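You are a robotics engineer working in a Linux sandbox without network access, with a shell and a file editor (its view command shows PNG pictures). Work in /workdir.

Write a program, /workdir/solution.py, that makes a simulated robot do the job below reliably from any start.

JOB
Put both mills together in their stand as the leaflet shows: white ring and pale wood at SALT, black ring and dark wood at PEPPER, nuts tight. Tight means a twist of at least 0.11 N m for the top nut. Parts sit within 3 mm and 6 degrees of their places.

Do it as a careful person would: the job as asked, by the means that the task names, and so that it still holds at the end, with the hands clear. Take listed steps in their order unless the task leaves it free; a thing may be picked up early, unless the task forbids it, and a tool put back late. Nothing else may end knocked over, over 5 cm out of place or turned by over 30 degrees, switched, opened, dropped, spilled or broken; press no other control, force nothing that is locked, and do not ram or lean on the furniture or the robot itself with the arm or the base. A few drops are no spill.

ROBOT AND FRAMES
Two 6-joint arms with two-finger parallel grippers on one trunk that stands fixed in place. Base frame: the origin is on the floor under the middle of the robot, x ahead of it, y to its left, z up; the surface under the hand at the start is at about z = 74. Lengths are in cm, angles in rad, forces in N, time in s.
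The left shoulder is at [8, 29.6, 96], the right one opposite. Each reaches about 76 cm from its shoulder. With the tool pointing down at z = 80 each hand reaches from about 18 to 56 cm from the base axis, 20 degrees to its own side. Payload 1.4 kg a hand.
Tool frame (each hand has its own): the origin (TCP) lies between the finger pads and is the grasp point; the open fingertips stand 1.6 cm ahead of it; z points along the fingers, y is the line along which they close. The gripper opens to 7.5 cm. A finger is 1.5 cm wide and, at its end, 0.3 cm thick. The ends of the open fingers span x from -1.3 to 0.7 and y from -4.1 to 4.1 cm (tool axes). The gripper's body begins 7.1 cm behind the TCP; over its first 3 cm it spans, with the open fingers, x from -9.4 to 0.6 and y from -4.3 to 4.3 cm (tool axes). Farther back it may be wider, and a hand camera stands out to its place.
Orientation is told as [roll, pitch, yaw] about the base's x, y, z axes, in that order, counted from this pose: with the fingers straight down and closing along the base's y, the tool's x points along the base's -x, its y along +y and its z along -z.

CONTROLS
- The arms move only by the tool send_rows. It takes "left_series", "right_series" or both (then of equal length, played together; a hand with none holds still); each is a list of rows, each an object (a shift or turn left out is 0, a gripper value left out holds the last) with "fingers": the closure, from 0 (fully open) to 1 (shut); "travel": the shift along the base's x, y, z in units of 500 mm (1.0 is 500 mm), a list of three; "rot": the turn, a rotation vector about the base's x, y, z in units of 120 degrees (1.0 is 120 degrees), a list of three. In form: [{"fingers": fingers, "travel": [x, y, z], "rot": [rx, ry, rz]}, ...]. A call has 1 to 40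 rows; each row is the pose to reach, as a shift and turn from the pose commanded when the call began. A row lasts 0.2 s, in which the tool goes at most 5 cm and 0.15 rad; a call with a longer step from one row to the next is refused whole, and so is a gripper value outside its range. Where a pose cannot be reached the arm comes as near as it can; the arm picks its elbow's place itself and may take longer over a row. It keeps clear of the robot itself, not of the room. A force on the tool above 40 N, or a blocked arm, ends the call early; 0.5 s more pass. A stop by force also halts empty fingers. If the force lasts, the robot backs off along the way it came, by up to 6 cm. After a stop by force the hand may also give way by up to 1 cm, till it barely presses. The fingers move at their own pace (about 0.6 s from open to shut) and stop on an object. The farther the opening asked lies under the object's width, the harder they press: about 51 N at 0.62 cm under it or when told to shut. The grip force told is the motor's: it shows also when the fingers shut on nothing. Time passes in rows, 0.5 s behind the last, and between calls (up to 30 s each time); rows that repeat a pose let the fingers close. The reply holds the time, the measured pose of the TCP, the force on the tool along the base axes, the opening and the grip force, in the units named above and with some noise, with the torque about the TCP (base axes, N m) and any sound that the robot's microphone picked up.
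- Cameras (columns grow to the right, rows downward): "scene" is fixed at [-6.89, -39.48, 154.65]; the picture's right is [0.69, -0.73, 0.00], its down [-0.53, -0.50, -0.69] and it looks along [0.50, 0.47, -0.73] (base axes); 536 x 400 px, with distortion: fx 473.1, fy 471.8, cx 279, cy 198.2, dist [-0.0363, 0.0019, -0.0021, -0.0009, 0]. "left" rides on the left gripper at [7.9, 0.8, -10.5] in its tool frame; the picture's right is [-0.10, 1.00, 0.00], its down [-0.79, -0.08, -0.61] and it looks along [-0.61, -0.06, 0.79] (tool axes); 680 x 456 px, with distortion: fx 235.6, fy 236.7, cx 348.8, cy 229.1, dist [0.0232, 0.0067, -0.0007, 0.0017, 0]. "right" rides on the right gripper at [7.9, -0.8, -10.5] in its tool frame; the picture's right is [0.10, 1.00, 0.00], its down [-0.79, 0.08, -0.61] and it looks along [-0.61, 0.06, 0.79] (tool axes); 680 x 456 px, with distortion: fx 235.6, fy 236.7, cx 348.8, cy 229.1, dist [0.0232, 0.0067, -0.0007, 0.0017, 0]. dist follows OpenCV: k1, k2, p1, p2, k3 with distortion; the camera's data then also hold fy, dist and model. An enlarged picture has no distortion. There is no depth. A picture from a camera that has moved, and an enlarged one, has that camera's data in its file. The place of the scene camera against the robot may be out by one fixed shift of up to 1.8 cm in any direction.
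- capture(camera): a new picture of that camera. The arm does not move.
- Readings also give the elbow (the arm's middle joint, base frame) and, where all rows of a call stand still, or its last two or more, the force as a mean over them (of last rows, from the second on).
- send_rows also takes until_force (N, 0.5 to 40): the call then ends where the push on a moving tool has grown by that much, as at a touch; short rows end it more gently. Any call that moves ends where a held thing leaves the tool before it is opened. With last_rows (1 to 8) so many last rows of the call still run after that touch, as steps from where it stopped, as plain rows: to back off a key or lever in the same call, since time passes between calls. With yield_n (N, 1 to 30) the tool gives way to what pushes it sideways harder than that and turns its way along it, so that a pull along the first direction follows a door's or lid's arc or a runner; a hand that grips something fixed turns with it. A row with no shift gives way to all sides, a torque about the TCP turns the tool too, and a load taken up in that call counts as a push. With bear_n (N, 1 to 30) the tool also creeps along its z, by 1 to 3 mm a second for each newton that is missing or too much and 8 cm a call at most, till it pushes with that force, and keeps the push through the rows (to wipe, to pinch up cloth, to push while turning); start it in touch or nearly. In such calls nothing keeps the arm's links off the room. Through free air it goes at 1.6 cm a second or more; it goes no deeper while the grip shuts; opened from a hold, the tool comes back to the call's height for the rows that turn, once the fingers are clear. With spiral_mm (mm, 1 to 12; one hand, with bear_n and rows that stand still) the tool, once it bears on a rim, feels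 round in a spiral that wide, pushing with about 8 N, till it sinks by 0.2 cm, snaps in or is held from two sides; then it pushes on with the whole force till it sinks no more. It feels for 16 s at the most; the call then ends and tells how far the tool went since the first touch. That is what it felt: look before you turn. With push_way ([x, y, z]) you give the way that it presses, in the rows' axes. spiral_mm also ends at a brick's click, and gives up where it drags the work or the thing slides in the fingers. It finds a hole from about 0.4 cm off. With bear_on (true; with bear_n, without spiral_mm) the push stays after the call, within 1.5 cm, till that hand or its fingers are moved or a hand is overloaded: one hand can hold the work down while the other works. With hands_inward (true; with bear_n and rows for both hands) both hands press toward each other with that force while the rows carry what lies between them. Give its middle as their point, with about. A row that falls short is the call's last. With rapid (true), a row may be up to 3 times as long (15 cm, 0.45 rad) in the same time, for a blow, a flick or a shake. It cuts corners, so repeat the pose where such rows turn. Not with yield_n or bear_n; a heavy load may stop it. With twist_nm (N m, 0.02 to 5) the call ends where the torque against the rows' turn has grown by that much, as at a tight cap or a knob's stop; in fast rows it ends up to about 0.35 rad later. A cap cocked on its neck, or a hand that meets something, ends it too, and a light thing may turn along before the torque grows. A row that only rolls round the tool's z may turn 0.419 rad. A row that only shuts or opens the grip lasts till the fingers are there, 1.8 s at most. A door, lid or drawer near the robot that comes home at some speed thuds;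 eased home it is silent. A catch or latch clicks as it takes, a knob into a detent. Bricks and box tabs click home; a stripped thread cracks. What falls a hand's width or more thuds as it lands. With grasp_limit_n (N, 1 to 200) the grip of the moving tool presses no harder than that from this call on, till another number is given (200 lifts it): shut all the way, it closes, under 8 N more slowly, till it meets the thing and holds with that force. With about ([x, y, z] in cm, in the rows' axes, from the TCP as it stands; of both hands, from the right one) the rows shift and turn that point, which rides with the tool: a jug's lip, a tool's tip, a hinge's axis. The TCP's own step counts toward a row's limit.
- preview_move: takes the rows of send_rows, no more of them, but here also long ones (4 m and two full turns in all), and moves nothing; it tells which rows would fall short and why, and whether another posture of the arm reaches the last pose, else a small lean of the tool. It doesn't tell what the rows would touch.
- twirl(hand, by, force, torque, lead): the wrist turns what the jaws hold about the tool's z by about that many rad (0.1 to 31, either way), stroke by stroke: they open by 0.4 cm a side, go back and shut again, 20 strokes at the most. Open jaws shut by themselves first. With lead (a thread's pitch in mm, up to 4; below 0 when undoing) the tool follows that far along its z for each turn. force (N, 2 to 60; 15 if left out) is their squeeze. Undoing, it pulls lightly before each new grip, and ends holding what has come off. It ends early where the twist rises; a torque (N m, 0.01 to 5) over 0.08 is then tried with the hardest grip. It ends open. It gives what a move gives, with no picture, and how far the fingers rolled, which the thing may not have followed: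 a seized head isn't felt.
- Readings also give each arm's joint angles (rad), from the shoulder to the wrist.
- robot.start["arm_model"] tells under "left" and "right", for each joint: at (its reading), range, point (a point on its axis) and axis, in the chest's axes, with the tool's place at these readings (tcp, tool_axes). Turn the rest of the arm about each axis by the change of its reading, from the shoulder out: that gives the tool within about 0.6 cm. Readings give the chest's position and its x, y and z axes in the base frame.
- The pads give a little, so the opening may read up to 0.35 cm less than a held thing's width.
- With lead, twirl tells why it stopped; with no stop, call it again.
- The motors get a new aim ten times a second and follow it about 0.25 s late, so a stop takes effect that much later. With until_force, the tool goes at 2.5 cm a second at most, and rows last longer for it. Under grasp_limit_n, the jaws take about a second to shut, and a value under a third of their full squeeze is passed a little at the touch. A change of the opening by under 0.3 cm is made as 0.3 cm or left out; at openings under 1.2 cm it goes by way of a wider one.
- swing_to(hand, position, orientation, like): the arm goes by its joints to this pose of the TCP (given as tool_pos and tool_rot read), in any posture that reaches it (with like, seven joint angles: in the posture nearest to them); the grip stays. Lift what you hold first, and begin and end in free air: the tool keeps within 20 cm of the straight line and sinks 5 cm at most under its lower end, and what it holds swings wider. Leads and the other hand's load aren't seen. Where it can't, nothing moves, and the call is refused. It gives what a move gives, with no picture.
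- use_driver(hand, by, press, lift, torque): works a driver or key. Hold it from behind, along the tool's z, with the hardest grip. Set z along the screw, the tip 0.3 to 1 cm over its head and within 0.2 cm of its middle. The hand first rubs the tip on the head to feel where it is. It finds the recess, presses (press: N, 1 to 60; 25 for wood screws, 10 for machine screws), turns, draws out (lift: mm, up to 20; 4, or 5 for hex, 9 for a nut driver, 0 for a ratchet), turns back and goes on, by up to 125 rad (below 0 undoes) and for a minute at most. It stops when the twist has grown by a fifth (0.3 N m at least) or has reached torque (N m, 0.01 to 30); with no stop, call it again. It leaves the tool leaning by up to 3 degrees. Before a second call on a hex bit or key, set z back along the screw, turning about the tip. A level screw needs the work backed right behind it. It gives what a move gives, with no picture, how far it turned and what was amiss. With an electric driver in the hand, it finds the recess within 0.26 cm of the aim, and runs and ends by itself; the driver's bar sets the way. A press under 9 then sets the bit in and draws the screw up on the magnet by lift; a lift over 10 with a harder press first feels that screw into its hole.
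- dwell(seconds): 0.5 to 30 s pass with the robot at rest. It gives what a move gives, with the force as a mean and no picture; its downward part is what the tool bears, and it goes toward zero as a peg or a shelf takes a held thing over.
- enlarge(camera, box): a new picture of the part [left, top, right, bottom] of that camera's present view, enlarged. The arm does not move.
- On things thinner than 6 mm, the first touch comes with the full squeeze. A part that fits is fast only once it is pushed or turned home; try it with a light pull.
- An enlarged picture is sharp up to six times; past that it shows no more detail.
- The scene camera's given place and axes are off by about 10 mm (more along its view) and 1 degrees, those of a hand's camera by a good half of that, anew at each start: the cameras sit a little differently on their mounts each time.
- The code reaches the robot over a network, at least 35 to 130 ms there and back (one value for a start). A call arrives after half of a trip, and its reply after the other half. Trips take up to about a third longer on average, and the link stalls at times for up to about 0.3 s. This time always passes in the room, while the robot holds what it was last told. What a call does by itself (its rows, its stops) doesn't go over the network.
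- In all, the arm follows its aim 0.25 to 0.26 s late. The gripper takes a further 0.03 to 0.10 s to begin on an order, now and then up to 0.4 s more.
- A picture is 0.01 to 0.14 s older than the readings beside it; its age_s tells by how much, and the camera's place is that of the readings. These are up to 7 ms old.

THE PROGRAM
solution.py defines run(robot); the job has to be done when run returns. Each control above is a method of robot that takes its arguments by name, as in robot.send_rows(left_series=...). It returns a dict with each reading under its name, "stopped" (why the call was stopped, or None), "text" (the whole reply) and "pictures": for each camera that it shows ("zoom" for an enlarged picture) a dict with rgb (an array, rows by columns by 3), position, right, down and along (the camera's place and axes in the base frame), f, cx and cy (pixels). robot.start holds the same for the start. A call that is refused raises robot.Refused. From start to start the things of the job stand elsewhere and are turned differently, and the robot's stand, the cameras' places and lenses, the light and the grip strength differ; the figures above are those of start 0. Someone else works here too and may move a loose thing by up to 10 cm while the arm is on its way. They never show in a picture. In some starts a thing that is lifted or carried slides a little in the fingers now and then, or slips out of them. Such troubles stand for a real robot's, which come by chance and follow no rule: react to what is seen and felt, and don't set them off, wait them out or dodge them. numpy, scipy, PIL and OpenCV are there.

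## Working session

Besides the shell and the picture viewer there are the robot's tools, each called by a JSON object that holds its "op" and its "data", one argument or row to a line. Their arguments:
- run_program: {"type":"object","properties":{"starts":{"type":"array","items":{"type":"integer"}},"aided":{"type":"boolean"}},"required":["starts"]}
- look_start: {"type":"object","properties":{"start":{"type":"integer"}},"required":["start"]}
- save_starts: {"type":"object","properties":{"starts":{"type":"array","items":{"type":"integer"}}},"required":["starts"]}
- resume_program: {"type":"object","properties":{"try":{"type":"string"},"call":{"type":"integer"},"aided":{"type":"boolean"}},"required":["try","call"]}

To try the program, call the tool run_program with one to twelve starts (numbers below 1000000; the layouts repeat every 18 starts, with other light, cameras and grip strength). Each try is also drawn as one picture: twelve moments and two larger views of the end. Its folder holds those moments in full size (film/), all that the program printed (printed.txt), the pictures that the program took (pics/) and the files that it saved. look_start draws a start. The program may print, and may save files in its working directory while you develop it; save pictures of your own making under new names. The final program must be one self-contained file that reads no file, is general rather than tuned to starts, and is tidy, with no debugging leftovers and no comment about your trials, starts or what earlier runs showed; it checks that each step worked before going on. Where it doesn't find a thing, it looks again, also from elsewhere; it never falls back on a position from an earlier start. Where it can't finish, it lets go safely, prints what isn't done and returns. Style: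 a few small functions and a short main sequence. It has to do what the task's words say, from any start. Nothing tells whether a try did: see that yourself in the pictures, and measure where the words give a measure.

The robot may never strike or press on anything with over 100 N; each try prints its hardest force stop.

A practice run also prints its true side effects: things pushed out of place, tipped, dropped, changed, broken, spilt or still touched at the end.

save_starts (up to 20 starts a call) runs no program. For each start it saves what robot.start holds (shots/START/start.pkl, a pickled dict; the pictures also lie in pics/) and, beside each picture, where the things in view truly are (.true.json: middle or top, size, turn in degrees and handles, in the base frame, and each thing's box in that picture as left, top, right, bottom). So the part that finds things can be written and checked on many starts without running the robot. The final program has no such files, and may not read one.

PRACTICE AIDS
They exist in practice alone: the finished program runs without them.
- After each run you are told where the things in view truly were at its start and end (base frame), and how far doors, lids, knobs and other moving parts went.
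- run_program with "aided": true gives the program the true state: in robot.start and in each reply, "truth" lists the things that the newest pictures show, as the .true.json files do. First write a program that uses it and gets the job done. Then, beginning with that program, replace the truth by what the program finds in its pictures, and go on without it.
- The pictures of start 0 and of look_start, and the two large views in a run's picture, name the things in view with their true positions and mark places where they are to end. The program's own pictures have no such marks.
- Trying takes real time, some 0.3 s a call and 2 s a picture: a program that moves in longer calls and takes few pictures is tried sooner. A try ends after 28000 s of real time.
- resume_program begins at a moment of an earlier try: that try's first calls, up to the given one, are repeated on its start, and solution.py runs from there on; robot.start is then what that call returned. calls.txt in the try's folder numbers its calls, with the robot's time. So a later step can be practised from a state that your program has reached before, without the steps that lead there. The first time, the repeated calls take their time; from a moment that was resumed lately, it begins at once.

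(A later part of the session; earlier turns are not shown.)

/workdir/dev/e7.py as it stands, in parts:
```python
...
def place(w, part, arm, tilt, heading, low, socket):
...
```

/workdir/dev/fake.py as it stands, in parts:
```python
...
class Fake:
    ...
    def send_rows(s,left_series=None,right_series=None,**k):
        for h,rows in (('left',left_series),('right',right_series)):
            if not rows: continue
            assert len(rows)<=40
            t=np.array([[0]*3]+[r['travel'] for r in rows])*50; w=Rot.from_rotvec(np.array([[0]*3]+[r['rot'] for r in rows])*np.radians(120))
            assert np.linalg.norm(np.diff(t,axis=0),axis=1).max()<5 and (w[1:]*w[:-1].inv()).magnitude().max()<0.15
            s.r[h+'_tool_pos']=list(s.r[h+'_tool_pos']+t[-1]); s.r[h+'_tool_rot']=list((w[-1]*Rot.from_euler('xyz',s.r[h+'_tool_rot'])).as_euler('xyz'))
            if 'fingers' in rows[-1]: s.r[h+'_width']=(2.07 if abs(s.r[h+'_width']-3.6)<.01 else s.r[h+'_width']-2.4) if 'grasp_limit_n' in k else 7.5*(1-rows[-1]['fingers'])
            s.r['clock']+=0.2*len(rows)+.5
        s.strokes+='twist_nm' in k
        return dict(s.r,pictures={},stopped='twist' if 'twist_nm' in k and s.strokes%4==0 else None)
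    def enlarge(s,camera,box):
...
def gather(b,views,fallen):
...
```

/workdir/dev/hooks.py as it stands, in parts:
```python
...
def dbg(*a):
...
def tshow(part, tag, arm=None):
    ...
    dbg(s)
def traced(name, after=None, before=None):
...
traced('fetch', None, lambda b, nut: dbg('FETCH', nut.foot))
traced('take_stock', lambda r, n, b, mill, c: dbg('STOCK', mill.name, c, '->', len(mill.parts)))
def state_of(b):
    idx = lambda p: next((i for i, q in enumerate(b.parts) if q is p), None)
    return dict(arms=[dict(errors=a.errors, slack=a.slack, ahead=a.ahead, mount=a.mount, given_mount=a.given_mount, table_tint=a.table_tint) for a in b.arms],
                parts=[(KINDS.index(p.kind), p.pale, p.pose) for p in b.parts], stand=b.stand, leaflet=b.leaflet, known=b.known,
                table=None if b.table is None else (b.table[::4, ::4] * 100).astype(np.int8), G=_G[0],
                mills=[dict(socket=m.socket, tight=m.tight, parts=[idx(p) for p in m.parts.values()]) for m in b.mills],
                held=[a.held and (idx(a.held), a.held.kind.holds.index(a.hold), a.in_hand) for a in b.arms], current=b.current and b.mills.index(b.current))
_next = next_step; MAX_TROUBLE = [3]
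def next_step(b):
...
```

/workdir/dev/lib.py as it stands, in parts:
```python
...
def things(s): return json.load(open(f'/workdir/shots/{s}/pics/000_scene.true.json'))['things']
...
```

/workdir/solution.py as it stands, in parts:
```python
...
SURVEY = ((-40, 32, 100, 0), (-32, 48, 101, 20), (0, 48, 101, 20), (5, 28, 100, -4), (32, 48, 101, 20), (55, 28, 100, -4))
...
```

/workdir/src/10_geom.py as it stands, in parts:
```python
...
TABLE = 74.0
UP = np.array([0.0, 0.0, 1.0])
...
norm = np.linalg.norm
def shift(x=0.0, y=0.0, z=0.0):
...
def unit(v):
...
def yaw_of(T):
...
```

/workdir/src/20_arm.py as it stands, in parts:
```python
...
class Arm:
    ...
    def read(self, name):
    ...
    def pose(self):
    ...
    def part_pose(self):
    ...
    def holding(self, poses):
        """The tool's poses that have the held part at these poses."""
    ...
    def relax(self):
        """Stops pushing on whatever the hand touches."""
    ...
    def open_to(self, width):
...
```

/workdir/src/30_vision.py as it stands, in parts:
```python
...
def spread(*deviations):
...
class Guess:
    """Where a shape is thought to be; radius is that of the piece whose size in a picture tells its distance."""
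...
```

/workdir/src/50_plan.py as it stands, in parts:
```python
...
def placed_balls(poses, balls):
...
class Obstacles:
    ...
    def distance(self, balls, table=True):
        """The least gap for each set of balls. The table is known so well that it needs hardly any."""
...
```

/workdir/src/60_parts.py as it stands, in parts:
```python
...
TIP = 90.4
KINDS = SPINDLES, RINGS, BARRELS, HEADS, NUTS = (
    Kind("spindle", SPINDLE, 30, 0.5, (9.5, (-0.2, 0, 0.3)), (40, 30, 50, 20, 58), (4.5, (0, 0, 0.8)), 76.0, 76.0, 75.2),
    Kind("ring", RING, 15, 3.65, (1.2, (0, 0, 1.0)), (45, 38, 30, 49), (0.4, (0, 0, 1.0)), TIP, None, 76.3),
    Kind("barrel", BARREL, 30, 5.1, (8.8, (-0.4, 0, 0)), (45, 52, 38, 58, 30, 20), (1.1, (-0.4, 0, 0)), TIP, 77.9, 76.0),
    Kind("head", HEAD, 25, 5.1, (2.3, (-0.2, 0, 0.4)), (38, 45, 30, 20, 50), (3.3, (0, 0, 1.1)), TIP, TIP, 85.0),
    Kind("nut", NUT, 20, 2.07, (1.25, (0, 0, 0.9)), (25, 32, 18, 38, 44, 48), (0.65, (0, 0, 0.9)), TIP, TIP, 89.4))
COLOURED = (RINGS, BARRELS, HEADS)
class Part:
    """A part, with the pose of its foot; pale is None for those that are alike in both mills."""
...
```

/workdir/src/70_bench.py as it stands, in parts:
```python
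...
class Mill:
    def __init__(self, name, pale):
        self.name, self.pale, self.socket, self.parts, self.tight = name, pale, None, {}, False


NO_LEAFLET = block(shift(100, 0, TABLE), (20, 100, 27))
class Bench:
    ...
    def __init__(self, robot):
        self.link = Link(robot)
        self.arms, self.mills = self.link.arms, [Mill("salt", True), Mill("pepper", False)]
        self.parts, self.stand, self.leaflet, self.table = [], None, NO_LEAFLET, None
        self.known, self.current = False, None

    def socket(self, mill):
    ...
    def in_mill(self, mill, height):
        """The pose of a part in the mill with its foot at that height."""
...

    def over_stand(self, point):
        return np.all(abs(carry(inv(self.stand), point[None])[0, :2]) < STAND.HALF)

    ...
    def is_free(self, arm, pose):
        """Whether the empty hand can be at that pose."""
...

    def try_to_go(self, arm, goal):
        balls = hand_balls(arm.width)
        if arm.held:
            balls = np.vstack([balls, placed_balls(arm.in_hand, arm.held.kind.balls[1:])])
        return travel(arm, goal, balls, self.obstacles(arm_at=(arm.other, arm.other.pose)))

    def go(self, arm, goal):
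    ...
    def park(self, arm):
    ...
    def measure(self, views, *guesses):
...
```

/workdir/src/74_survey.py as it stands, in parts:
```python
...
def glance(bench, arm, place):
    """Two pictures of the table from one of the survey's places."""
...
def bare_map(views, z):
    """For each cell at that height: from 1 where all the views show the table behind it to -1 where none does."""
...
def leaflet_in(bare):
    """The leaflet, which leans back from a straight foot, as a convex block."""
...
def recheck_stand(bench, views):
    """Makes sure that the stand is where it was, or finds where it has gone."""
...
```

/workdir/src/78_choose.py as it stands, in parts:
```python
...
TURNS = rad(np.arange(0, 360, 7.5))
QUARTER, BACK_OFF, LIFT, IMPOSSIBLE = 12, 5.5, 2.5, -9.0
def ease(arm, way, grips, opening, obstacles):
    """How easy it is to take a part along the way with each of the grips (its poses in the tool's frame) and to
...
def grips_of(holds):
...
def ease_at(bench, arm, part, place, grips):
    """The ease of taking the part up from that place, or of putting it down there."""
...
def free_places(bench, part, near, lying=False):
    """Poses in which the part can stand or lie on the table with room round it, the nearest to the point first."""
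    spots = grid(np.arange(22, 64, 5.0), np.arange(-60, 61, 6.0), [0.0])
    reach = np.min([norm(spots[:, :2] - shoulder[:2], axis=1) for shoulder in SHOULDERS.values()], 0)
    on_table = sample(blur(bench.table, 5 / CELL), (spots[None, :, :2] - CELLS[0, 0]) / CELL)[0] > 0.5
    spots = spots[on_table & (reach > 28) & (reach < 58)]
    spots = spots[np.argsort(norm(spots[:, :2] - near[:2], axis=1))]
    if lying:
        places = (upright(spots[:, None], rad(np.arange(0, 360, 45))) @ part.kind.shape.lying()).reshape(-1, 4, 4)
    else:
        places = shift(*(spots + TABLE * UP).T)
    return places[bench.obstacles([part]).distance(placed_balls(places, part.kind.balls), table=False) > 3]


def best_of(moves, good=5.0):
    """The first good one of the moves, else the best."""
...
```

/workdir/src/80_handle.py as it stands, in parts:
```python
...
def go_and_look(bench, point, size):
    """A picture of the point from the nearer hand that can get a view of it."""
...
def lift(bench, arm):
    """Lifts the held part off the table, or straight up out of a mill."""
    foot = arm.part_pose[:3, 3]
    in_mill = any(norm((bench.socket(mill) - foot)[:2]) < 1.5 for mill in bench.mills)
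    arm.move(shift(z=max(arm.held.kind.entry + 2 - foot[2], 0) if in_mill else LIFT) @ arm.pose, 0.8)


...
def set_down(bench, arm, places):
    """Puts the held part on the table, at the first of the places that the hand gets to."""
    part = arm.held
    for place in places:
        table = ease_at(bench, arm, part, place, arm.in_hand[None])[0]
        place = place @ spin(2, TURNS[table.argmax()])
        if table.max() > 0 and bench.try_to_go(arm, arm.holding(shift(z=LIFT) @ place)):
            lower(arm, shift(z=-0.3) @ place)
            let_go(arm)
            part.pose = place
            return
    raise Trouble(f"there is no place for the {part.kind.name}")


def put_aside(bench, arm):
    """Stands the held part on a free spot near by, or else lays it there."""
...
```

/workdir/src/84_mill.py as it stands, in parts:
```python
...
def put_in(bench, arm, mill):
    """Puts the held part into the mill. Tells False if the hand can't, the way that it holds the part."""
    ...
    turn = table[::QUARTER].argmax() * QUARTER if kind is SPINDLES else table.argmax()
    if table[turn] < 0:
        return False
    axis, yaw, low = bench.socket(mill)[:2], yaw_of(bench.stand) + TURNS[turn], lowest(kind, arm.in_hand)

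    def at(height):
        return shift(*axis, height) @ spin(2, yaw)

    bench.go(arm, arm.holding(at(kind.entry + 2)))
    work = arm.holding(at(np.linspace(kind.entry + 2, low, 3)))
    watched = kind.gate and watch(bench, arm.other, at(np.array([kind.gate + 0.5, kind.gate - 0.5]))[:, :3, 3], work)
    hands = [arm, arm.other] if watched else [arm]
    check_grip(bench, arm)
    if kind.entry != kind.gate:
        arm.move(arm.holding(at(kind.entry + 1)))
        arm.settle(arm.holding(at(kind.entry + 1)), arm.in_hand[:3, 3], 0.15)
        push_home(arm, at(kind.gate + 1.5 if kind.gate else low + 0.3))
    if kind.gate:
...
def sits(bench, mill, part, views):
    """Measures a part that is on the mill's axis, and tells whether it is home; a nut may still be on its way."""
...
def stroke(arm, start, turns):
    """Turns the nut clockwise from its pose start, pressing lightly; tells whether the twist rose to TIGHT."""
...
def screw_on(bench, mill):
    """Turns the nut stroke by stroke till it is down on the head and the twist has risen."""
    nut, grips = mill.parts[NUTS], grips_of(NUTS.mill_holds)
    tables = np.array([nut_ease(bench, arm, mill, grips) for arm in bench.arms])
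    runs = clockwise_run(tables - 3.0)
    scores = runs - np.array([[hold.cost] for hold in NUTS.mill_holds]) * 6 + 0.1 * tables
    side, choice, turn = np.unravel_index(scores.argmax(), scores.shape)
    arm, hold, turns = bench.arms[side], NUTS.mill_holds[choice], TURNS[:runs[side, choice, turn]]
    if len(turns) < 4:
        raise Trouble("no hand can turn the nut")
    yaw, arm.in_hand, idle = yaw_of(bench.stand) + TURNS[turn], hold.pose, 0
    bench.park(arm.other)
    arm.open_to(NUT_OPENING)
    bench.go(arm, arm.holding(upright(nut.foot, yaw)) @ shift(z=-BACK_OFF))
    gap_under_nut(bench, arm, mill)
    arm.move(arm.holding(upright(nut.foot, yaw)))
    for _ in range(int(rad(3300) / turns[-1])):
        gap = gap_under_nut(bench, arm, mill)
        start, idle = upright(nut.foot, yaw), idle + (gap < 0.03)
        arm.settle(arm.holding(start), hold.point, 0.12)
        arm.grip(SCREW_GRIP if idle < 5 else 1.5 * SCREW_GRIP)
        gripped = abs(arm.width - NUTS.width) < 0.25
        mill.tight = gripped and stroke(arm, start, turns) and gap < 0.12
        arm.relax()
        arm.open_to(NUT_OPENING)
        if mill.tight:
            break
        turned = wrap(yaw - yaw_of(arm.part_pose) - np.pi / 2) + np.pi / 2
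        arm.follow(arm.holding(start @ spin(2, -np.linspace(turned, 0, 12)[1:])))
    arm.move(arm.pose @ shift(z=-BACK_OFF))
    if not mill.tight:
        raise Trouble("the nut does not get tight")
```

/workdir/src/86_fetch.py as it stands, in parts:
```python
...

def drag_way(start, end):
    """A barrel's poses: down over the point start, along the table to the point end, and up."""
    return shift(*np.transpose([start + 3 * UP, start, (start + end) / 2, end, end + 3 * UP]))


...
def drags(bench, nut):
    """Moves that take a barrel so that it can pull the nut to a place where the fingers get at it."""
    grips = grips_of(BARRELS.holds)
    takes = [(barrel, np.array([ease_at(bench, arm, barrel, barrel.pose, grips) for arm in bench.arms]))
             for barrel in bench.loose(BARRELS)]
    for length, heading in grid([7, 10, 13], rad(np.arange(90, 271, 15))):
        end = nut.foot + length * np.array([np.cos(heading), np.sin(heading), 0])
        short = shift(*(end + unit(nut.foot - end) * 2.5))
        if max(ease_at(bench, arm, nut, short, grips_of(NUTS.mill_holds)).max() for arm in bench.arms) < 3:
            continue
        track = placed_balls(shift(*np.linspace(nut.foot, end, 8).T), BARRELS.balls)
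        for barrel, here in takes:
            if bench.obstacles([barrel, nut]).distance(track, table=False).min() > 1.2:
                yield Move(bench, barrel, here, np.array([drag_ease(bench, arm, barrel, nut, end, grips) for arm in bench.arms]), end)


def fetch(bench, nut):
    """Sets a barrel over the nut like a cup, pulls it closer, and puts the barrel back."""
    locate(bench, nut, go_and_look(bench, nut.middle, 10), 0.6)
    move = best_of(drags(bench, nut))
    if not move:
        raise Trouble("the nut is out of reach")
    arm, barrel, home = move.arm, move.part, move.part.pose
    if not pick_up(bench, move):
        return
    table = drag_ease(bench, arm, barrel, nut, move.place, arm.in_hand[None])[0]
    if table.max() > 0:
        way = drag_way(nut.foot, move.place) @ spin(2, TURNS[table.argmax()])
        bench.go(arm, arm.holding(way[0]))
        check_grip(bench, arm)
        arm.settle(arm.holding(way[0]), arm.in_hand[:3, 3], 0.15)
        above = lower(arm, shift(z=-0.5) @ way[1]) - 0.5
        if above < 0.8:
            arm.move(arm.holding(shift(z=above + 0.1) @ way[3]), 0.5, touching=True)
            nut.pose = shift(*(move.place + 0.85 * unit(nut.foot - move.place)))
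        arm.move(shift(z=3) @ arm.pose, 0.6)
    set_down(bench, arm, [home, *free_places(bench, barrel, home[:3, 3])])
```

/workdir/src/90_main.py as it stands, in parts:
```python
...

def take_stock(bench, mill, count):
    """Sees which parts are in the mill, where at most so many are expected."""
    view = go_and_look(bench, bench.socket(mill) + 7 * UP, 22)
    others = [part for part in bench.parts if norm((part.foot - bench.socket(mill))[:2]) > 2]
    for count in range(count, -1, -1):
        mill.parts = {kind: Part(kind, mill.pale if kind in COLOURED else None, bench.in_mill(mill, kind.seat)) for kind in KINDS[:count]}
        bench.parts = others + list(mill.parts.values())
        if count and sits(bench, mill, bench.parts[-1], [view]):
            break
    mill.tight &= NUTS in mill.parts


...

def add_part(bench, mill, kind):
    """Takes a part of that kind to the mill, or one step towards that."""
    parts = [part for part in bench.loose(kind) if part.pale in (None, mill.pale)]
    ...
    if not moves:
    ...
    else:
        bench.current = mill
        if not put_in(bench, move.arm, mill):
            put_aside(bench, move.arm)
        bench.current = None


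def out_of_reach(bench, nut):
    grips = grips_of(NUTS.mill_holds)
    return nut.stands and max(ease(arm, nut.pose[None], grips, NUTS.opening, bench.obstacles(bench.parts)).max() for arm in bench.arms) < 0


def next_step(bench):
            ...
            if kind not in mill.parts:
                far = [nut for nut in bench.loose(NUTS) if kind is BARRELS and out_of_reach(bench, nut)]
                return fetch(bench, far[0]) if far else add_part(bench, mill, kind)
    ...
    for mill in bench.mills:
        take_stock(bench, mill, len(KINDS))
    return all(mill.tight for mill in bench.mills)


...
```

```bash
cd /workdir; cat > dev/sub.py <<'E'
def sub(p,*pairs):
    p=p if '/' in p else '/workdir/src/'+p
    s=open(p).read()
    for a,b in pairs:
        assert s.count(a)==1,(p,a,s.count(a))
        s=s.replace(a,b)
    open(p,'w').write(s)
E
python3 - <<'E'
exec(open('/workdir/dev/sub.py').read())
sub('70_bench.py',
('self.name, self.pale, self.socket, self.parts, self.tight = name, pale, None, {}, False',
 '''self.name, self.pale, self.socket = name, pale, None
        self.parts, self.begun, self.tight = {}, 0, False'''),
('''        self.parts, self.stand, self.leaflet, self.table = [], None, NO_LEAFLET, None
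        self.known, self.current = False, None
''','''        self.parts, self.stand, self.leaflet, self.table, self.known = [], None, NO_LEAFLET, None, False
'''),
('''    def over_stand(self, point):''','''    def on_axis(self, point):
        return any(norm((self.socket(mill) - point)[:2]) < 1.5 for mill in self.mills)

    def over_stand(self, point):'''),
('''    def try_to_go(self, arm, goal):''','''    def room_round(self, part, places, without=()):
        return self.obstacles([part, *without]).distance(placed_balls(places, part.kind.balls), table=False)

    def try_to_go(self, arm, goal):'''))
sub('78_choose.py',
('places[bench.obstacles([part]).distance(placed_balls(places, part.kind.balls), table=False) > 3]','places[bench.room_round(part, places) > 3]'))
sub('80_handle.py',
('''    in_mill = any(norm((bench.socket(mill) - foot)[:2]) < 1.5 for mill in bench.mills)
    arm.move(shift(z=max(arm.held.kind.entry + 2 - foot[2], 0) if in_mill else LIFT) @ arm.pose, 0.8)''',
'''    arm.move(shift(z=max(arm.held.kind.entry + 2 - foot[2], 0) if bench.on_axis(foot) else LIFT) @ arm.pose, 0.8)'''),
('if table.max() > 0 and bench.try_to_go(arm, arm.holding(shift(z=LIFT) @ place)):',
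 'if table.max() > 0 and bench.room_round(part, place) > 0.8 and bench.try_to_go(arm, arm.holding(shift(z=LIFT) @ place)):'))
sub('84_mill.py',
('''    bench.go(arm, arm.holding(at(kind.entry + 2)))
''','''    mill.begun = max(mill.begun, len(mill.parts) + 1)
    bench.go(arm, arm.holding(at(kind.entry + 2)))
'''),
('''    """Turns the nut stroke by stroke till it is down on the head and the twist has risen."""''',
 '''    """Turns the nut stroke by stroke till it is down on the head and the twist has risen twice running."""'''),
('yaw, arm.in_hand, idle = yaw_of(bench.stand) + TURNS[turn], hold.pose, 0','yaw, arm.in_hand, idle, stops = yaw_of(bench.stand) + TURNS[turn], hold.pose, 0, 0'),
('idle + (gap < 0.03)','idle + (gap < -0.05)'),
('''        mill.tight = gripped and stroke(arm, start, turns) and gap < 0.12
''','''        stops = stops + 1 if gripped and stroke(arm, start, turns) and gap < 0.1 else 0
        mill.tight = stops == 2
'''))
sub('86_fetch.py',
('''def drag_way(start, end):''','''def in_reach(bench, nut, place):
    """How easily the nut could be taken from that place once the other parts are off the table."""
    obstacles = bench.obstacles([part for part in bench.parts if part is nut or part.kind is not NUTS])
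    return max(ease(arm, place[None], grips_of(NUTS.mill_holds), NUTS.opening, obstacles).max() for arm in bench.arms)


def drag_way(start, end):'''),
('''        short = shift(*(end + unit(nut.foot - end) * 2.5))
        if max(ease_at(bench, arm, nut, short, grips_of(NUTS.mill_holds)).max() for arm in bench.arms) < 3:
            continue
        track = placed_balls(shift(*np.linspace(nut.foot, end, 8).T), BARRELS.balls)
        for barrel, here in takes:
            if bench.obstacles([barrel, nut]).distance(track, table=False).min() > 1.2:
''','''        if in_reach(bench, nut, shift(*(end + unit(nut.foot - end) * 2.5))) < 3:
            continue
        for barrel, here in takes:
            if bench.room_round(barrel, shift(*np.linspace(nut.foot, end, 8).T), [nut]).min() > 1.2:
'''),
('''    move = best_of(drags(bench, nut))
''','''    if in_reach(bench, nut, nut.pose) > 0:
        return
    move = best_of(drags(bench, nut))
'''))
s=open('/workdir/src/90_main.py').read()
a=s.index('def take_stock'); z=s.index('def add_part')
s=s[:a]+'''def is_stuck(bench, mill, part, views):
    """Looks for the part on its way down the mill's axis."""
    guesses = [Guess(part.kind.shape, bench.in_mill(mill, height), spread(0.25, 0.25, 0.4, 0.08, 0.08, 0.03))
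               for height in np.arange(part.kind.seat + 0.5, part.kind.entry + 0.5)]
    for guess in guesses:
        part.pose = guess.pose
        bench.measure(views, guess)
    best = max(guesses, key=lambda guess: np.mean(guess.qualities))
    part.pose = best.pose
    return np.mean(best.qualities) > 0.72


def take_stock(bench, mill):
    """Sees how far the mill has got; the topmost part tells. One that is stuck counts as a loose part."""
    view = go_and_look(bench, bench.socket(mill) + 7 * UP, 22)
    others = [part for part in bench.parts if norm((part.foot - bench.socket(mill))[:2]) > 2]
    for count in range(mill.begun, -1, -1):
        mill.parts = {kind: Part(kind, mill.pale if kind in COLOURED else None, bench.in_mill(mill, kind.seat)) for kind in KINDS[:count]}
        bench.parts = others + list(mill.parts.values())
        if not count or sits(bench, mill, bench.parts[-1], [view]):
            break
        if is_stuck(bench, mill, bench.parts[-1], [view]):
            mill.parts.popitem()
            break
    mill.tight &= NUTS in mill.parts


def survey(bench):
    """Finds the leaflet and all the parts afresh."""
    views = [view for arm in bench.arms for place in SURVEY for view in glance(bench, arm, place)]
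    if bench.table is None:
        bench.table = bare_map(views, TABLE + 0.2)
        bench.leaflet = leaflet_in(bench.table)
    recheck_stand(bench, views)
    for mill in bench.mills:
        if mill.begun:
            take_stock(bench, mill)
    bench.parts = [part for part in bench.parts if bench.on_axis(part.foot)]
    for fallen in (False, True):
        gather(bench, views, fallen)
    bench.known = True


def free_hands(bench):
    """Puts down what the hands still hold, and takes them away from the things. A nut stays on its spindle."""
    for arm in bench.arms:
        if arm.held and arm.width > arm.held.kind.width / 2:
            foot = arm.part_pose[:3, 3]
            if not (arm.held.kind is NUTS and bench.on_axis(foot) and foot[2] < TIP - 0.1):
                lift(bench, arm)
                put_aside(bench, arm)
        arm.held = None
        if arm.read("gripper_force") > 3:
            arm.relax()
            arm.open_to(arm.width + 2)
        backs = [pose for pose in arm.pose @ shift(z=np.array([-10, -BACK_OFF])) if bench.is_free(arm, pose)]
        if backs and arm.pose[2, 3] < 94:
            bench.try_to_go(arm, backs[0])
        bench.park(arm)


'''+s[z:]
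open('/workdir/src/90_main.py','w').write(s)
sub('90_main.py',
('''    else:
        bench.current = mill
        if not put_in(bench, move.arm, mill):
            put_aside(bench, move.arm)
        bench.current = None


def out_of_reach(bench, nut):
    grips = grips_of(NUTS.mill_holds)
    return nut.stands and max(ease(arm, nut.pose[None], grips, NUTS.opening, bench.obstacles(bench.parts)).max() for arm in bench.arms) < 0
''','''    elif not put_in(bench, move.arm, mill):
        put_aside(bench, move.arm)
'''),
('if kind is BARRELS and out_of_reach(bench, nut)]','if kind is BARRELS and nut.stands and in_reach(bench, nut, nut.pose) < 0]'),
('take_stock(bench, mill, len(KINDS))','take_stock(bench, mill)'))
sub('/workdir/dev/hooks.py',
("traced('take_stock', lambda r, n, b, mill, c: dbg('STOCK', mill.name, c, '->', len(mill.parts)))","traced('take_stock', lambda r, n, b, mill: dbg('STOCK', mill.name, mill.begun, '->', len(mill.parts)))\ntraced('is_stuck', lambda r, n, b, mill, part, v: (_QUIET.__setitem__(0, 0), tshow(part, f'stuck {r}')), lambda *a: _QUIET.__setitem__(0, 1))"),
("tight=m.tight, parts=","tight=m.tight, begun=m.begun, parts="),
(", current=b.current and b.mills.index(b.current))",")"),
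("MAX_TROUBLE = [3]","MAX_TROUBLE = [4]"))
E
./build.sh dev/hooks.py; for n in 13 4; do (timeout 550 python3 dev/fake.py $n 96 | tail -3; grep -E "PICK|TROUBLE|FETCH|Error|File|STOCK" tmp/fake/log.txt | cut -c1-150); done
```

```text
2077 solution.py
The salt mill lacks: tightening.
The pepper mill lacks: nut, tightening.
clock 981.2000000000016
[  87 p 49  109.8] PICK spindle right [ 40.3 -33.6  74. ] angle 40.0 score 5.6 to None
[ 115 p 60  135.7] PICK spindle right [ 22.7 -45.   74. ] angle 40.0 score 4.9 to None
[ 142 p 70  171.0] PICK ring right [47.4  1.8 74. ] angle 45.0 score 5.6 to None
[ 171 p 77  207.0] PICK ring left [ 28.5 -17.1  74. ] angle 45.0 score 5.6 to None
[ 200 p 84  240.8] FETCH [ 78.1 -18.1  74. ]
[ 203 p 85  253.8] PICK barrel right [ 66.7 -18.1  74. ] angle 68.0 score 4.3 to [ 71.1 -18.1  74. ]
[ 227 p 90  283.3] PICK barrel right [ 14.08 -61.3   76.75] angle 110.0 score 4.3 to [ 32.   -52.62  76.75]
[ 245 p 94  307.3] PICK barrel right [ 32.   -52.62  76.75] angle 52.0 score 4.8 to None
[ 281 p104  353.5] PICK barrel right [ 66.7 -18.1  74. ] angle 45.0 score 5.6 to None
[ 318 p114  398.4] PICK head right [56.6 -8.6 74. ] angle 38.0 score 5.6 to None
[ 349 p124  436.3] PICK head right [ 41.6 -49.4  74. ] angle 38.0 score 5.6 to None
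[ 380 p134  474.6] PICK nut right [ 46.8 -62.8  74. ] angle 44.0 score 5.2 to None
[ 431 p147  563.4] TROUBLE the right arm was stopped (twist) @ ['screw_on', 'stroke', 'follow', 'drive', 'send']
[ 472 p172  606.8] STOCK salt 5 -> 5
[ 474 p173  609.7] STOCK pepper 4 -> 4
[ 502 p178  658.0] TROUBLE the right arm was stopped (twist) @ ['screw_on', 'stroke', 'follow', 'drive', 'send']
[ 543 p203  701.6] STOCK salt 5 -> 5
[ 546 p204  711.4] STOCK pepper 4 -> 4
[ 575 p209  764.0] TROUBLE the right arm was stopped (twist) @ ['screw_on', 'stroke', 'follow', 'drive', 'send']
[ 616 p234  807.6] STOCK salt 5 -> 5
[ 619 p235  817.4] STOCK pepper 4 -> 4
[ 648 p240  870.0] TROUBLE the right arm was stopped (twist) @ ['screw_on', 'stroke', 'follow', 'drive', 'send']
[ 689 p265  913.6] STOCK salt 5 -> 5
[ 692 p266  923.4] STOCK pepper 4 -> 4
[ 721 p271  976.0] TROUBLE the right arm was stopped (twist) @ ['screw_on', 'stroke', 'follow', 'drive', 'send']
The salt mill lacks: tightening.
The pepper mill lacks: nut, tightening.
clock 974.3000000000009
[  87 p 49  116.6] PICK spindle left [42.8 35.9 74. ] angle 40.0 score 5.6 to None
[ 116 p 60  146.0] PICK spindle right [ 44.9 -26.4  74. ] angle 40.0 score 5.6 to None
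[ 145 p 71  178.6] PICK ring left [49.2 32.6 74. ] angle 45.0 score 5.6 to None
[ 174 p 78  212.2] PICK ring right [ 43.7 -11.1  74. ] angle 45.0 score 5.6 to None
[ 203 p 85  245.0] PICK barrel left [41.4 13.9 74. ] angle 45.0 score 5.6 to None
[ 240 p 95  288.1] PICK barrel left [67.1 34.1 74. ] angle 52.0 score 5.5 to None
[ 277 p105  331.2] PICK head left [49.9 51.1 74. ] angle 38.0 score 5.6 to None
[ 308 p115  370.3] PICK head right [ 75.8 -31.8  74. ] angle 60.0 score 4.6 to [ 62. -30.  74.]
[ 328 p120  395.8] PICK head right [ 62. -30.  74.] angle 45.0 score 5.5 to None
[ 358 p130  424.4] PICK nut left [59.3 20.3 74. ] angle 38.0 score 4.4 to None
[ 408 p143  510.5] TROUBLE the left arm was stopped (twist) @ ['screw_on', 'stroke', 'follow', 'drive', 'send']
[ 450 p168  555.8] STOCK salt 5 -> 5
[ 453 p169  567.6] STOCK pepper 4 -> 4
[ 483 p174  625.1] TROUBLE the left arm was stopped (twist) @ ['screw_on', 'stroke', 'follow', 'drive', 'send']
[ 525 p199  670.2] STOCK salt 5 -> 5
[ 528 p200  681.8] STOCK pepper 4 -> 4
[ 558 p205  739.3] TROUBLE the left arm was stopped (twist) @ ['screw_on', 'stroke', 'follow', 'drive', 'send']
[ 600 p230  784.4] STOCK salt 5 -> 5
[ 603 p231  796.0] STOCK pepper 4 -> 4
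[ 633 p236  853.5] TROUBLE the left arm was stopped (twist) @ ['screw_on', 'stroke', 'follow', 'drive', 'send']
[ 675 p261  898.6] STOCK salt 5 -> 5
[ 678 p262  910.2] STOCK pepper 4 -> 4
[ 708 p267  967.7] TROUBLE the left arm was stopped (twist) @ ['screw_on', 'stroke', 'follow', 'drive', 'send']
```

```bash
cd /workdir; sed -i "s/stopped='twist' if 'twist_nm' in k and s.strokes%4==0 else None/stopped='the torque grew' if 'twist_nm' in k and s.strokes%4 in (0,3) else None/" dev/fake.py; timeout 550 python3 dev/fake.py 11 | tail -3; grep -E "TROUBLE|FETCH|Error|File|STOCK" tmp/fake/log.txt | cut -c1-150
```

```text
The salt mill is together and tight.
The pepper mill is together and tight.
clock 654.3000000000008
[ 203 p 85  242.0] FETCH [79.7 32.4 74. ]
[ 481 p159  645.2] STOCK salt 5 -> 5
[ 483 p160  647.9] STOCK pepper 5 -> 5
```

{"op": "run_program", "data": {
  "starts": [1,3,6,7,10,11,12,15,16,17,22,31],
  "aided": true
}}

```text
start 1: the program ran to its end; ended at 1206 s after 754 calls; force stops 0; side effects: none; picture: runs/018_start1/film.png
truly, at the start (base frame, cm): mill stand middle [50.3, 6.1, 75.0], turned 1.0 degrees; mill spindle middle [71.5, 25.0, 81.6], turned -87.0 degrees; grinding ring middle [50.2, -9.9, 74.8], turned 173.0 degrees; mill barrel middle [65.1, 45.5, 78.9], turned -19.0 degrees; mill head middle [45.2, -25.8, 76.2], turned 160.0 degrees; mill spindle middle [68.4, 13.3, 81.6], turned -162.0 degrees; grinding ring middle [57.9, 17.2, 74.8], turned 160.0 degrees; mill barrel middle [71.1, -26.7, 78.9], turned 95.0 degrees; mill head middle [48.2, 28.5, 76.2], turned 53.0 degrees; top nut middle [54.7, 36.4, 74.9], turned 122.0 degrees; top nut middle [60.9, -8.1, 74.9], turned 140.0 degrees
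truly, at the end (base frame, cm): mill stand middle [50.3, 6.1, 75.0], turned 1.0 degrees; grinding ring middle [56.1, 6.7, 77.1], turned 145.0 degrees; mill barrel middle [56.2, 6.7, 80.9], turned -86.0 degrees; mill head middle [56.1, 6.8, 87.2], turned -157.0 degrees; mill spindle middle [56.1, 6.8, 82.8], turned -177.0 degrees; grinding ring middle [44.5, 6.5, 77.1], turned 149.0 degrees; mill barrel middle [44.6, 6.5, 80.9], turned 140.0 degrees; mill head middle [44.5, 6.6, 87.2], turned 26.0 degrees; top nut middle [56.1, 6.8, 90.3], turned 98.0 degrees; top nut middle [44.5, 6.6, 90.3], turned 168.0 degrees
The salt mill is together and tight.
The pepper mill is together and tight.

start 3: the program ran to its end; ended at 1340 s after 830 calls; force stops 0; side effects: none; picture: runs/018_start3/film.png
truly, at the start (base frame, cm): mill stand middle [55.3, 17.3, 75.0], turned -11.0 degrees; mill spindle middle [34.2, 48.5, 81.6], turned 54.0 degrees; grinding ring middle [34.3, 3.6, 74.8], turned 55.0 degrees; mill barrel middle [70.5, 31.6, 78.9], turned -90.0 degrees; mill head middle [51.2, -10.6, 76.2], turned -175.0 degrees; mill spindle middle [39.4, 12.3, 81.6], turned 154.0 degrees; grinding ring middle [37.0, 21.1, 74.8], turned 67.0 degrees; mill barrel middle [49.9, 3.6, 78.9], turned 162.0 degrees; mill head middle [39.0, 30.3, 76.2], turned 89.0 degrees; top nut middle [53.8, 29.9, 74.9], turned 126.0 degrees; top nut middle [62.2, -14.9, 74.9], turned -83.0 degrees
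truly, at the end (base frame, cm): mill stand middle [55.3, 17.3, 75.0], turned -11.0 degrees; mill spindle middle [61.1, 16.8, 82.8], turned -13.0 degrees; grinding ring middle [49.7, 19.1, 77.1], turned 89.0 degrees; mill barrel middle [49.8, 19.1, 80.9], turned -100.0 degrees; mill head middle [49.7, 19.1, 87.2], turned -147.0 degrees; mill spindle middle [49.6, 19.1, 82.8], turned 170.0 degrees; grinding ring middle [61.2, 16.8, 77.1], turned -21.0 degrees; mill barrel middle [61.2, 16.8, 80.9], turned 146.0 degrees; mill head middle [61.1, 16.8, 87.2], turned 44.0 degrees; top nut middle [49.6, 19.1, 90.3], turned 93.0 degrees; top nut middle [61.1, 16.8, 90.3], turned -70.0 degrees
Looking again: the barrel is not where it was.
The salt mill is together and tight.
The pepper mill is together and tight.

start 6: the program ran to its end; ended at 1174 s after 772 calls; force stops 0; side effects: none; picture: runs/018_start6/film.png
truly, at the start (base frame, cm): mill stand middle [53.1, 3.9, 75.0], turned 9.0 degrees; mill spindle middle [66.6, -9.6, 81.6], turned -64.0 degrees; grinding ring middle [28.9, 1.6, 74.8], turned -1.0 degrees; mill barrel middle [50.5, 43.2, 78.9], turned -43.0 degrees; mill head middle [63.8, -34.7, 76.2], turned 70.0 degrees; mill spindle middle [33.2, 11.4, 81.6], turned -158.0 degrees; grinding ring middle [48.7, 20.3, 74.8], turned 85.0 degrees; mill barrel middle [63.9, -22.5, 78.9], turned 42.0 degrees; mill head middle [40.1, 20.6, 76.2], turned 123.0 degrees; top nut middle [58.6, 34.2, 74.9], turned 163.0 degrees; top nut middle [52.8, -13.1, 74.9], turned 80.0 degrees
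truly, at the end (base frame, cm): mill stand middle [53.1, 3.9, 75.0], turned 9.0 degrees; mill spindle middle [58.7, 5.5, 82.8], turned -81.0 degrees; grinding ring middle [47.3, 3.6, 77.1], turned -34.0 degrees; mill barrel middle [47.3, 3.6, 80.9], turned -95.0 degrees; mill head middle [47.3, 3.7, 87.2], turned 116.0 degrees; mill spindle middle [47.3, 3.6, 82.8], turned -170.0 degrees; grinding ring middle [58.7, 5.4, 77.1], turned 63.0 degrees; mill barrel middle [58.7, 5.3, 80.9], turned 89.0 degrees; mill head middle [58.8, 5.4, 87.2], turned 116.0 degrees; top nut middle [47.3, 3.6, 90.3], turned 112.0 degrees; top nut middle [40.0, -13.2, 74.9], turned -11.0 degrees
Looking again: the nut does not sit right.
Looking again: the nut is not where it was.
Looking again: the nut is not where it was.
Looking again: the nut is not where it was.
The salt mill is together and tight.
The pepper mill lacks: nut, tightening.

start 7: the program ran to its end; ended at 1332 s after 838 calls; force stops 0; side effects: none; picture: runs/018_start7/film.png
truly, at the start (base frame, cm): mill stand middle [54.8, 6.5, 75.0], turned -93.0 degrees; mill spindle middle [38.6, 12.4, 81.6], turned 9.0 degrees; grinding ring middle [31.3, -11.0, 74.8], turned -37.0 degrees; mill barrel middle [67.2, 17.2, 78.9], turned -67.0 degrees; mill head middle [50.6, -31.7, 76.2], turned 72.0 degrees; mill spindle middle [29.5, -21.2, 81.6], turned -24.0 degrees; grinding ring middle [52.0, 24.4, 74.8], turned -25.0 degrees; mill barrel middle [68.1, -4.0, 78.9], turned -44.0 degrees; mill head middle [50.0, 34.6, 76.2], turned 128.0 degrees; top nut middle [68.0, 24.3, 74.9], turned 172.0 degrees; top nut middle [58.6, -17.6, 74.9], turned -153.0 degrees
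truly, at the end (base frame, cm): mill stand middle [54.8, 6.5, 75.0], turned -93.0 degrees; mill spindle middle [55.7, 12.3, 82.8], turned -2.0 degrees; mill barrel middle [55.8, 12.3, 80.9], turned -62.0 degrees; mill head middle [55.7, 12.3, 87.2], turned 122.0 degrees; mill barrel middle [55.1, 0.7, 80.9], turned -33.0 degrees; mill head middle [55.0, 0.7, 87.2], turned 87.0 degrees; top nut middle [55.7, 12.3, 90.3], turned 157.0 degrees; top nut middle [55.0, 0.7, 90.3], turned -126.0 degrees
Looking again: the spindle's foot was not made out.
The salt mill is together and tight.
The pepper mill is together and tight.

start 10: the program ran to its end; ended at 1276 s after 785 calls; force stops 1, the hardest at 40 N; side effects: none; picture: runs/018_start10/film.png
truly, at the start (base frame, cm): mill stand middle [51.7, 20.1, 75.0], turned -81.0 degrees; mill spindle middle [64.4, 29.0, 81.6], turned -77.0 degrees; grinding ring middle [32.1, 22.2, 74.8], turned 25.0 degrees; mill barrel middle [59.0, 54.3, 78.9], turned -62.0 degrees; mill head middle [47.2, -8.3, 76.2], turned -34.0 degrees; mill spindle middle [33.9, 12.9, 81.6], turned -139.0 degrees; grinding ring middle [31.9, 30.6, 74.8], turned -64.0 degrees; mill barrel middle [57.1, -6.9, 78.9], turned -70.0 degrees; mill head middle [45.3, 42.8, 76.2], turned -20.0 degrees; top nut middle [60.7, 44.3, 74.9], turned -72.0 degrees; top nut middle [64.5, 2.1, 74.9], turned -26.0 degrees
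truly, at the end (base frame, cm): mill stand middle [51.7, 20.1, 75.0], turned -81.0 degrees; mill spindle middle [51.4, 26.0, 82.8], turned -80.0 degrees; grinding ring middle [51.3, 26.0, 77.1], turned 78.0 degrees; mill barrel middle [51.3, 26.1, 80.9], turned -89.0 degrees; mill head middle [51.3, 26.0, 87.2], turned 8.0 degrees; mill spindle middle [53.2, 14.5, 82.8], turned -80.0 degrees; grinding ring middle [53.1, 14.5, 77.1], turned -30.0 degrees; mill barrel middle [53.2, 14.5, 80.9], turned -52.0 degrees; mill head middle [53.2, 14.6, 87.2], turned -34.0 degrees; top nut middle [51.4, 26.0, 90.3], turned -110.0 degrees; top nut middle [53.2, 14.5, 90.3], turned -61.0 degrees
Looking again: the ring is not where it was.
Looking again: the left arm was stopped (stopped in row 3 (left hand): the force on the tool passed its limit at 40 N (the readings are from after the stop); the commanded pose is now the measured one).
The salt mill is together and tight.
The pepper mill is together and tight.

start 11: the program ran to its end; ended at 874 s after 636 calls; force stops 0; side effects: none; picture: runs/018_start11/film.png
truly, at the start (base frame, cm): mill stand middle [56.4, 13.1, 75.0], turned -101.0 degrees; mill spindle middle [68.3, 9.2, 81.6], turned 96.0 degrees; grinding ring middle [47.7, -13.9, 74.8], turned -54.0 degrees; mill barrel middle [39.1, 13.3, 78.9], turned -99.0 degrees; mill head middle [55.6, -11.9, 76.2], turned 144.0 degrees; mill spindle middle [67.8, -7.5, 81.6], turned -45.0 degrees; grinding ring middle [57.6, 29.7, 74.8], turned -57.0 degrees; mill barrel middle [43.1, -25.1, 78.9], turned 25.0 degrees; mill head middle [35.9, 41.4, 76.2], turned 93.0 degrees; top nut middle [79.7, 32.4, 74.9], turned 170.0 degrees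; top nut middle [56.5, -21.8, 74.9], turned -117.0 degrees
truly, at the end (base frame, cm): mill stand middle [56.5, 13.1, 75.0], turned -101.0 degrees; mill spindle middle [58.1, 18.7, 82.8], turned 77.0 degrees; grinding ring middle [58.1, 18.6, 77.1], turned -38.0 degrees; mill barrel middle [58.2, 18.6, 80.9], turned -91.0 degrees; mill head middle [58.1, 18.7, 87.2], turned 168.0 degrees; grinding ring middle [56.0, 7.3, 77.1], turned -116.0 degrees; mill barrel middle [56.0, 7.2, 80.9], turned 52.0 degrees; mill head middle [56.0, 7.2, 87.2], turned 30.0 degrees; top nut middle [58.1, 18.7, 90.9], turned 93.0 degrees; top nut middle [56.5, -21.8, 74.9], turned -117.0 degrees
Looking again: the ring is not where it was.
Looking again: the nut is not on its spindle.
Looking again: the nut is not on its spindle.
Looking again: the nut is not on its spindle.
The salt mill lacks: tightening.
The pepper mill lacks: nut, tightening.

start 12: the program ran to its end; ended at 956 s after 831 calls; force stops 0; side effects: none; picture: runs/018_start12/film.png
truly, at the start (base frame, cm): mill stand middle [45.0, -3.5, 75.0], turned -1.0 degrees; mill spindle middle [38.8, 18.8, 81.6], turned -36.0 degrees; grinding ring middle [45.4, -22.0, 74.8], turned -95.0 degrees; mill barrel middle [66.3, 10.5, 78.9], turned 12.0 degrees; mill head middle [68.9, -14.4, 76.2], turned 103.0 degrees; mill spindle middle [47.1, -32.0, 81.6], turned -116.0 degrees; grinding ring middle [32.6, 9.1, 74.8], turned -52.0 degrees; mill barrel middle [60.0, -17.1, 78.9], turned -139.0 degrees; mill head middle [58.9, 41.8, 76.2], turned -67.0 degrees; top nut middle [51.1, 22.2, 74.9], turned -27.0 degrees; top nut middle [57.3, -40.1, 74.9], turned 168.0 degrees
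truly, at the end (base frame, cm): mill stand middle [45.0, -3.5, 75.0], turned -1.0 degrees; mill spindle middle [26.8, -6.1, 81.6], turned -7.0 degrees; grinding ring middle [45.4, -22.0, 74.8], turned -95.0 degrees; mill barrel middle [66.3, 10.5, 78.9], turned 12.0 degrees; mill head middle [68.9, -14.4, 76.2], turned 103.0 degrees; mill spindle middle [36.8, -17.9, 81.6], turned -44.0 degrees; grinding ring middle [32.6, 9.1, 74.8], turned -52.0 degrees; mill barrel middle [60.0, -17.1, 78.9], turned -139.0 degrees; mill head middle [58.9, 41.8, 76.2], turned -67.0 degrees; top nut middle [51.1, 22.2, 74.9], turned -27.0 degrees; top nut middle [57.3, -40.1, 74.9], turned 168.0 degrees
Looking again: the spindle would not go in.
Looking again: the spindle's foot was not made out.
Looking again: the spindle would not go in.
Looking again: the spindle would not go in.
The salt mill lacks: spindle, ring, barrel, head, nut, tightening.
The pepper mill lacks: spindle, ring, barrel, head, nut, tightening.

start 15: the program ran to its end; ended at 1499 s after 982 calls; force stops 0; side effects: none; picture: runs/018_start15/film.png
truly, at the start (base frame, cm): mill stand middle [50.4, 3.4, 75.0], turned 173.0 degrees; mill spindle middle [52.6, 25.2, 81.6], turned -103.0 degrees; grinding ring middle [42.9, -12.4, 74.8], turned 152.0 degrees; mill barrel middle [66.9, 21.1, 78.9], turned -99.0 degrees; mill head middle [64.1, -8.3, 76.2], turned 73.0 degrees; mill spindle middle [42.1, -29.1, 81.6], turned -22.0 degrees; grinding ring middle [29.7, 10.6, 74.8], turned 125.0 degrees; mill barrel middle [71.5, -33.6, 78.9], turned -92.0 degrees; mill head middle [49.8, 17.7, 76.2], turned -55.0 degrees; top nut middle [67.7, 41.3, 74.9], turned 159.0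 degrees; top nut middle [52.0, -13.9, 74.9], turned -89.0 degrees
truly, at the end (base frame, cm): mill stand middle [50.4, 3.4, 75.0], turned 173.0 degrees; grinding ring middle [56.1, 2.1, 77.1], turned 167.0 degrees; mill barrel middle [56.1, 2.1, 80.9], turned -148.0 degrees; mill head middle [56.1, 2.2, 87.2], turned 39.0 degrees; grinding ring middle [44.7, 3.5, 77.1], turned 96.0 degrees; mill barrel middle [44.8, 3.6, 80.9], turned -52.0 degrees; mill head middle [44.7, 3.5, 87.2], turned -98.0 degrees; top nut middle [56.1, 2.2, 90.3], turned 62.0 degrees; top nut middle [44.6, 3.5, 90.3], turned -64.0 degrees
Looking again: the head would not go home.
Looking again: the nut is not where it was.
Looking again: the head is not where it was.
The salt mill is together and tight.
The pepper mill is together and tight.

start 16: the program ran to its end; ended at 659 s after 416 calls; force stops 0; side effects: none; picture: runs/018_start16/film.png
truly, at the start (base frame, cm): mill stand middle [53.4, -3.3, 75.0], turned -7.0 degrees; mill spindle middle [49.2, 15.8, 81.6], turned 160.0 degrees; grinding ring middle [29.7, -12.4, 74.8], turned -163.0 degrees; mill barrel middle [61.8, 12.6, 78.9], turned 164.0 degrees; mill head middle [52.0, -27.9, 76.2], turned 114.0 degrees; mill spindle middle [44.7, -44.9, 81.6], turned 49.0 degrees; grinding ring middle [36.6, 16.3, 74.8], turned 63.0 degrees; mill barrel middle [54.8, -19.4, 78.9], turned 75.0 degrees; mill head middle [37.2, 42.2, 76.2], turned -156.0 degrees; top nut middle [57.2, 28.0, 74.9], turned -4.0 degrees; top nut middle [44.9, -30.7, 74.9], turned -50.0 degrees
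truly, at the end (base frame, cm): mill stand middle [53.4, -3.3, 75.0], turned -7.0 degrees; mill spindle middle [59.3, -3.4, 82.8], turned 173.0 degrees; grinding ring middle [59.4, -3.4, 77.1], turned 168.0 degrees; mill barrel middle [68.0, 20.2, 76.6], turned 141.0 degrees; mill head middle [52.0, -27.9, 76.2], turned 114.0 degrees; mill spindle middle [47.8, -1.9, 82.8], turned 82.0 degrees; grinding ring middle [47.9, -1.9, 77.1], turned 41.0 degrees; mill barrel middle [54.8, -19.4, 78.9], turned 75.0 degrees; mill head middle [37.2, 42.2, 76.2], turned -156.0 degrees; top nut middle [44.9, -30.7, 74.9], turned -50.0 degrees
Looking again: the right arm was stopped (stopped in row 4 (right hand): the held thing left the tool; the commanded pose is now the measured one).
Looking again: no barrel for the salt mill is within reach.
Looking again: the barrel is not where it was.
Looking again: no barrel for the salt mill is within reach.
The salt mill lacks: barrel, head, nut, tightening.
The pepper mill lacks: barrel, head, nut, tightening.

start 17: the program ran to its end; ended at 680 s after 507 calls; force stops 0; side effects: none; picture: runs/018_start17/film.png
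truly, at the start (base frame, cm): mill stand middle [49.7, -7.2, 75.0], turned 5.0 degrees; mill spindle middle [50.6, 28.6, 81.6], turned 110.0 degrees; grinding ring middle [32.9, -20.0, 74.8], turned -117.0 degrees; mill barrel middle [47.7, 38.8, 78.9], turned -30.0 degrees; mill head middle [46.2, -20.6, 76.2], turned 7.0 degrees; mill spindle middle [58.1, 5.6, 81.6], turned 13.0 degrees; grinding ring middle [46.4, 7.4, 74.8], turned -151.0 degrees; mill barrel middle [60.3, -28.2, 78.9], turned -72.0 degrees; mill head middle [66.8, 3.5, 76.2], turned 14.0 degrees; top nut middle [39.7, 11.6, 74.9], turned -73.0 degrees; top nut middle [54.0, -19.1, 74.9], turned 83.0 degrees
truly, at the end (base frame, cm): mill stand middle [49.7, -7.2, 75.0], turned 5.0 degrees; mill spindle middle [55.5, -6.1, 82.8], turned 95.0 degrees; mill barrel middle [44.0, -7.2, 80.9], turned -86.0 degrees; mill head middle [49.4, -23.7, 76.3], turned 12.0 degrees; mill spindle middle [43.9, -7.1, 82.8], turned 4.0 degrees; grinding ring middle [55.5, -6.2, 77.1], turned -171.0 degrees; mill barrel middle [55.5, -6.1, 80.9], turned -22.0 degrees; mill head middle [66.8, 3.5, 76.2], turned 14.0 degrees; top nut middle [39.7, 11.6, 74.9], turned -73.0 degrees; top nut middle [54.0, -19.1, 74.9], turned 83.0 degrees
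Looking again: the head is not where it was.
Looking again: the head is not where it was.
Looking again: the head is not where it was.
Looking again: the head is not where it was.
The salt mill lacks: head, nut, tightening.
The pepper mill lacks: head, nut, tightening.

start 22: the program ran to its end; ended at 1034 s after 716 calls; force stops 1, the hardest at 40 N; side effects: mills salt nut is still touched; picture: runs/018_start22/film.png
truly, at the start (base frame, cm): mill stand middle [56.9, 5.7, 75.0], turned -90.0 degrees; mill spindle middle [42.8, 35.9, 81.6], turned 163.0 degrees; grinding ring middle [43.7, -11.1, 74.8], turned 70.0 degrees; mill barrel middle [67.1, 34.1, 78.9], turned -117.0 degrees; mill head middle [75.8, -31.8, 76.2], turned 75.0 degrees; mill spindle middle [44.9, -26.4, 81.6], turned 103.0 degrees; grinding ring middle [49.2, 32.6, 74.8], turned -155.0 degrees; mill barrel middle [41.4, 13.9, 78.9], turned -104.0 degrees; mill head middle [49.9, 51.1, 76.2], turned -148.0 degrees; top nut middle [59.3, 20.3, 74.9], turned 115.0 degrees; top nut middle [52.6, -25.6, 74.9], turned -62.0 degrees
truly, at the end (base frame, cm): mill stand middle [56.9, 5.7, 75.0], turned -90.0 degrees; mill spindle middle [57.5, 11.5, 82.8], turned -180.0 degrees; grinding ring middle [48.0, 2.6, 76.5], turned -137.0 degrees; mill barrel middle [45.3, 5.3, 76.5], turned 44.0 degrees; mill head middle [40.7, 9.9, 76.5], turned 45.0 degrees; mill spindle middle [44.0, 6.6, 76.4], turned -135.0 degrees; grinding ring middle [57.5, 11.5, 77.1], turned 168.0 degrees; mill barrel middle [57.6, 11.4, 80.9], turned -96.0 degrees; mill head middle [57.6, 11.5, 87.2], turned 168.0 degrees; top nut middle [39.1, 5.6, 75.1], turned 160.0 degrees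; top nut middle [38.3, 12.3, 76.5], turned -135.0 degrees
Looking again: the ring is not where it was.
Looking again: the nut is not on its spindle.
Looking again: the nut is not on its spindle.
Looking again: the nut is not on its spindle.
The hands are not clear: the left arm was stopped (stopped in row 16 (left hand): the force on the tool passed its limit at 40 N (the readings are from after the stop); the commanded pose is now the measured one).
The salt mill lacks: nut, tightening.
The pepper mill lacks: nut, tightening.

start 31: the program ran to its end; ended at 1245 s after 765 calls; force stops 0; side effects: none; picture: runs/018_start31/film.png
truly, at the start (base frame, cm): mill stand middle [46.1, -23.1, 75.0], turned 125.0 degrees; mill spindle middle [40.3, -33.5, 81.6], turned 88.0 degrees; grinding ring middle [28.5, -17.1, 74.8], turned -19.0 degrees; mill barrel middle [66.7, -18.1, 78.9], turned 173.0 degrees; mill head middle [41.6, -49.4, 76.2], turned -112.0 degrees; mill spindle middle [22.7, -45.0, 81.6], turned 54.0 degrees; grinding ring middle [47.4, 1.8, 74.8], turned 100.0 degrees; mill barrel middle [13.6, -56.7, 76.5], turned -174.0 degrees; mill head middle [56.6, -8.6, 76.2], turned -67.0 degrees; top nut middle [78.1, -18.1, 74.9], turned -116.0 degrees; top nut middle [46.8, -62.8, 74.9], turned -135.0 degrees
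truly, at the end (base frame, cm): mill stand middle [46.1, -23.1, 75.0], turned 125.0 degrees; mill spindle middle [48.9, -28.2, 82.8], turned 127.0 degrees; grinding ring middle [48.9, -28.2, 77.1], turned -81.0 degrees; mill barrel middle [49.0, -28.2, 80.9], turned 164.0 degrees; mill head middle [48.9, -28.2, 87.2], turned -82.0 degrees; mill spindle middle [42.3, -18.6, 82.8], turned -144.0 degrees; grinding ring middle [42.3, -18.6, 77.1], turned 84.0 degrees; mill barrel middle [42.4, -18.6, 80.9], turned 134.0 degrees; mill head middle [42.3, -18.6, 87.2], turned -54.0 degrees; top nut middle [42.3, -18.6, 90.3], turned -112.0 degrees; top nut middle [48.9, -28.2, 90.3], turned -117.0 degrees
The salt mill is together and tight.
The pepper mill is together and tight.
```

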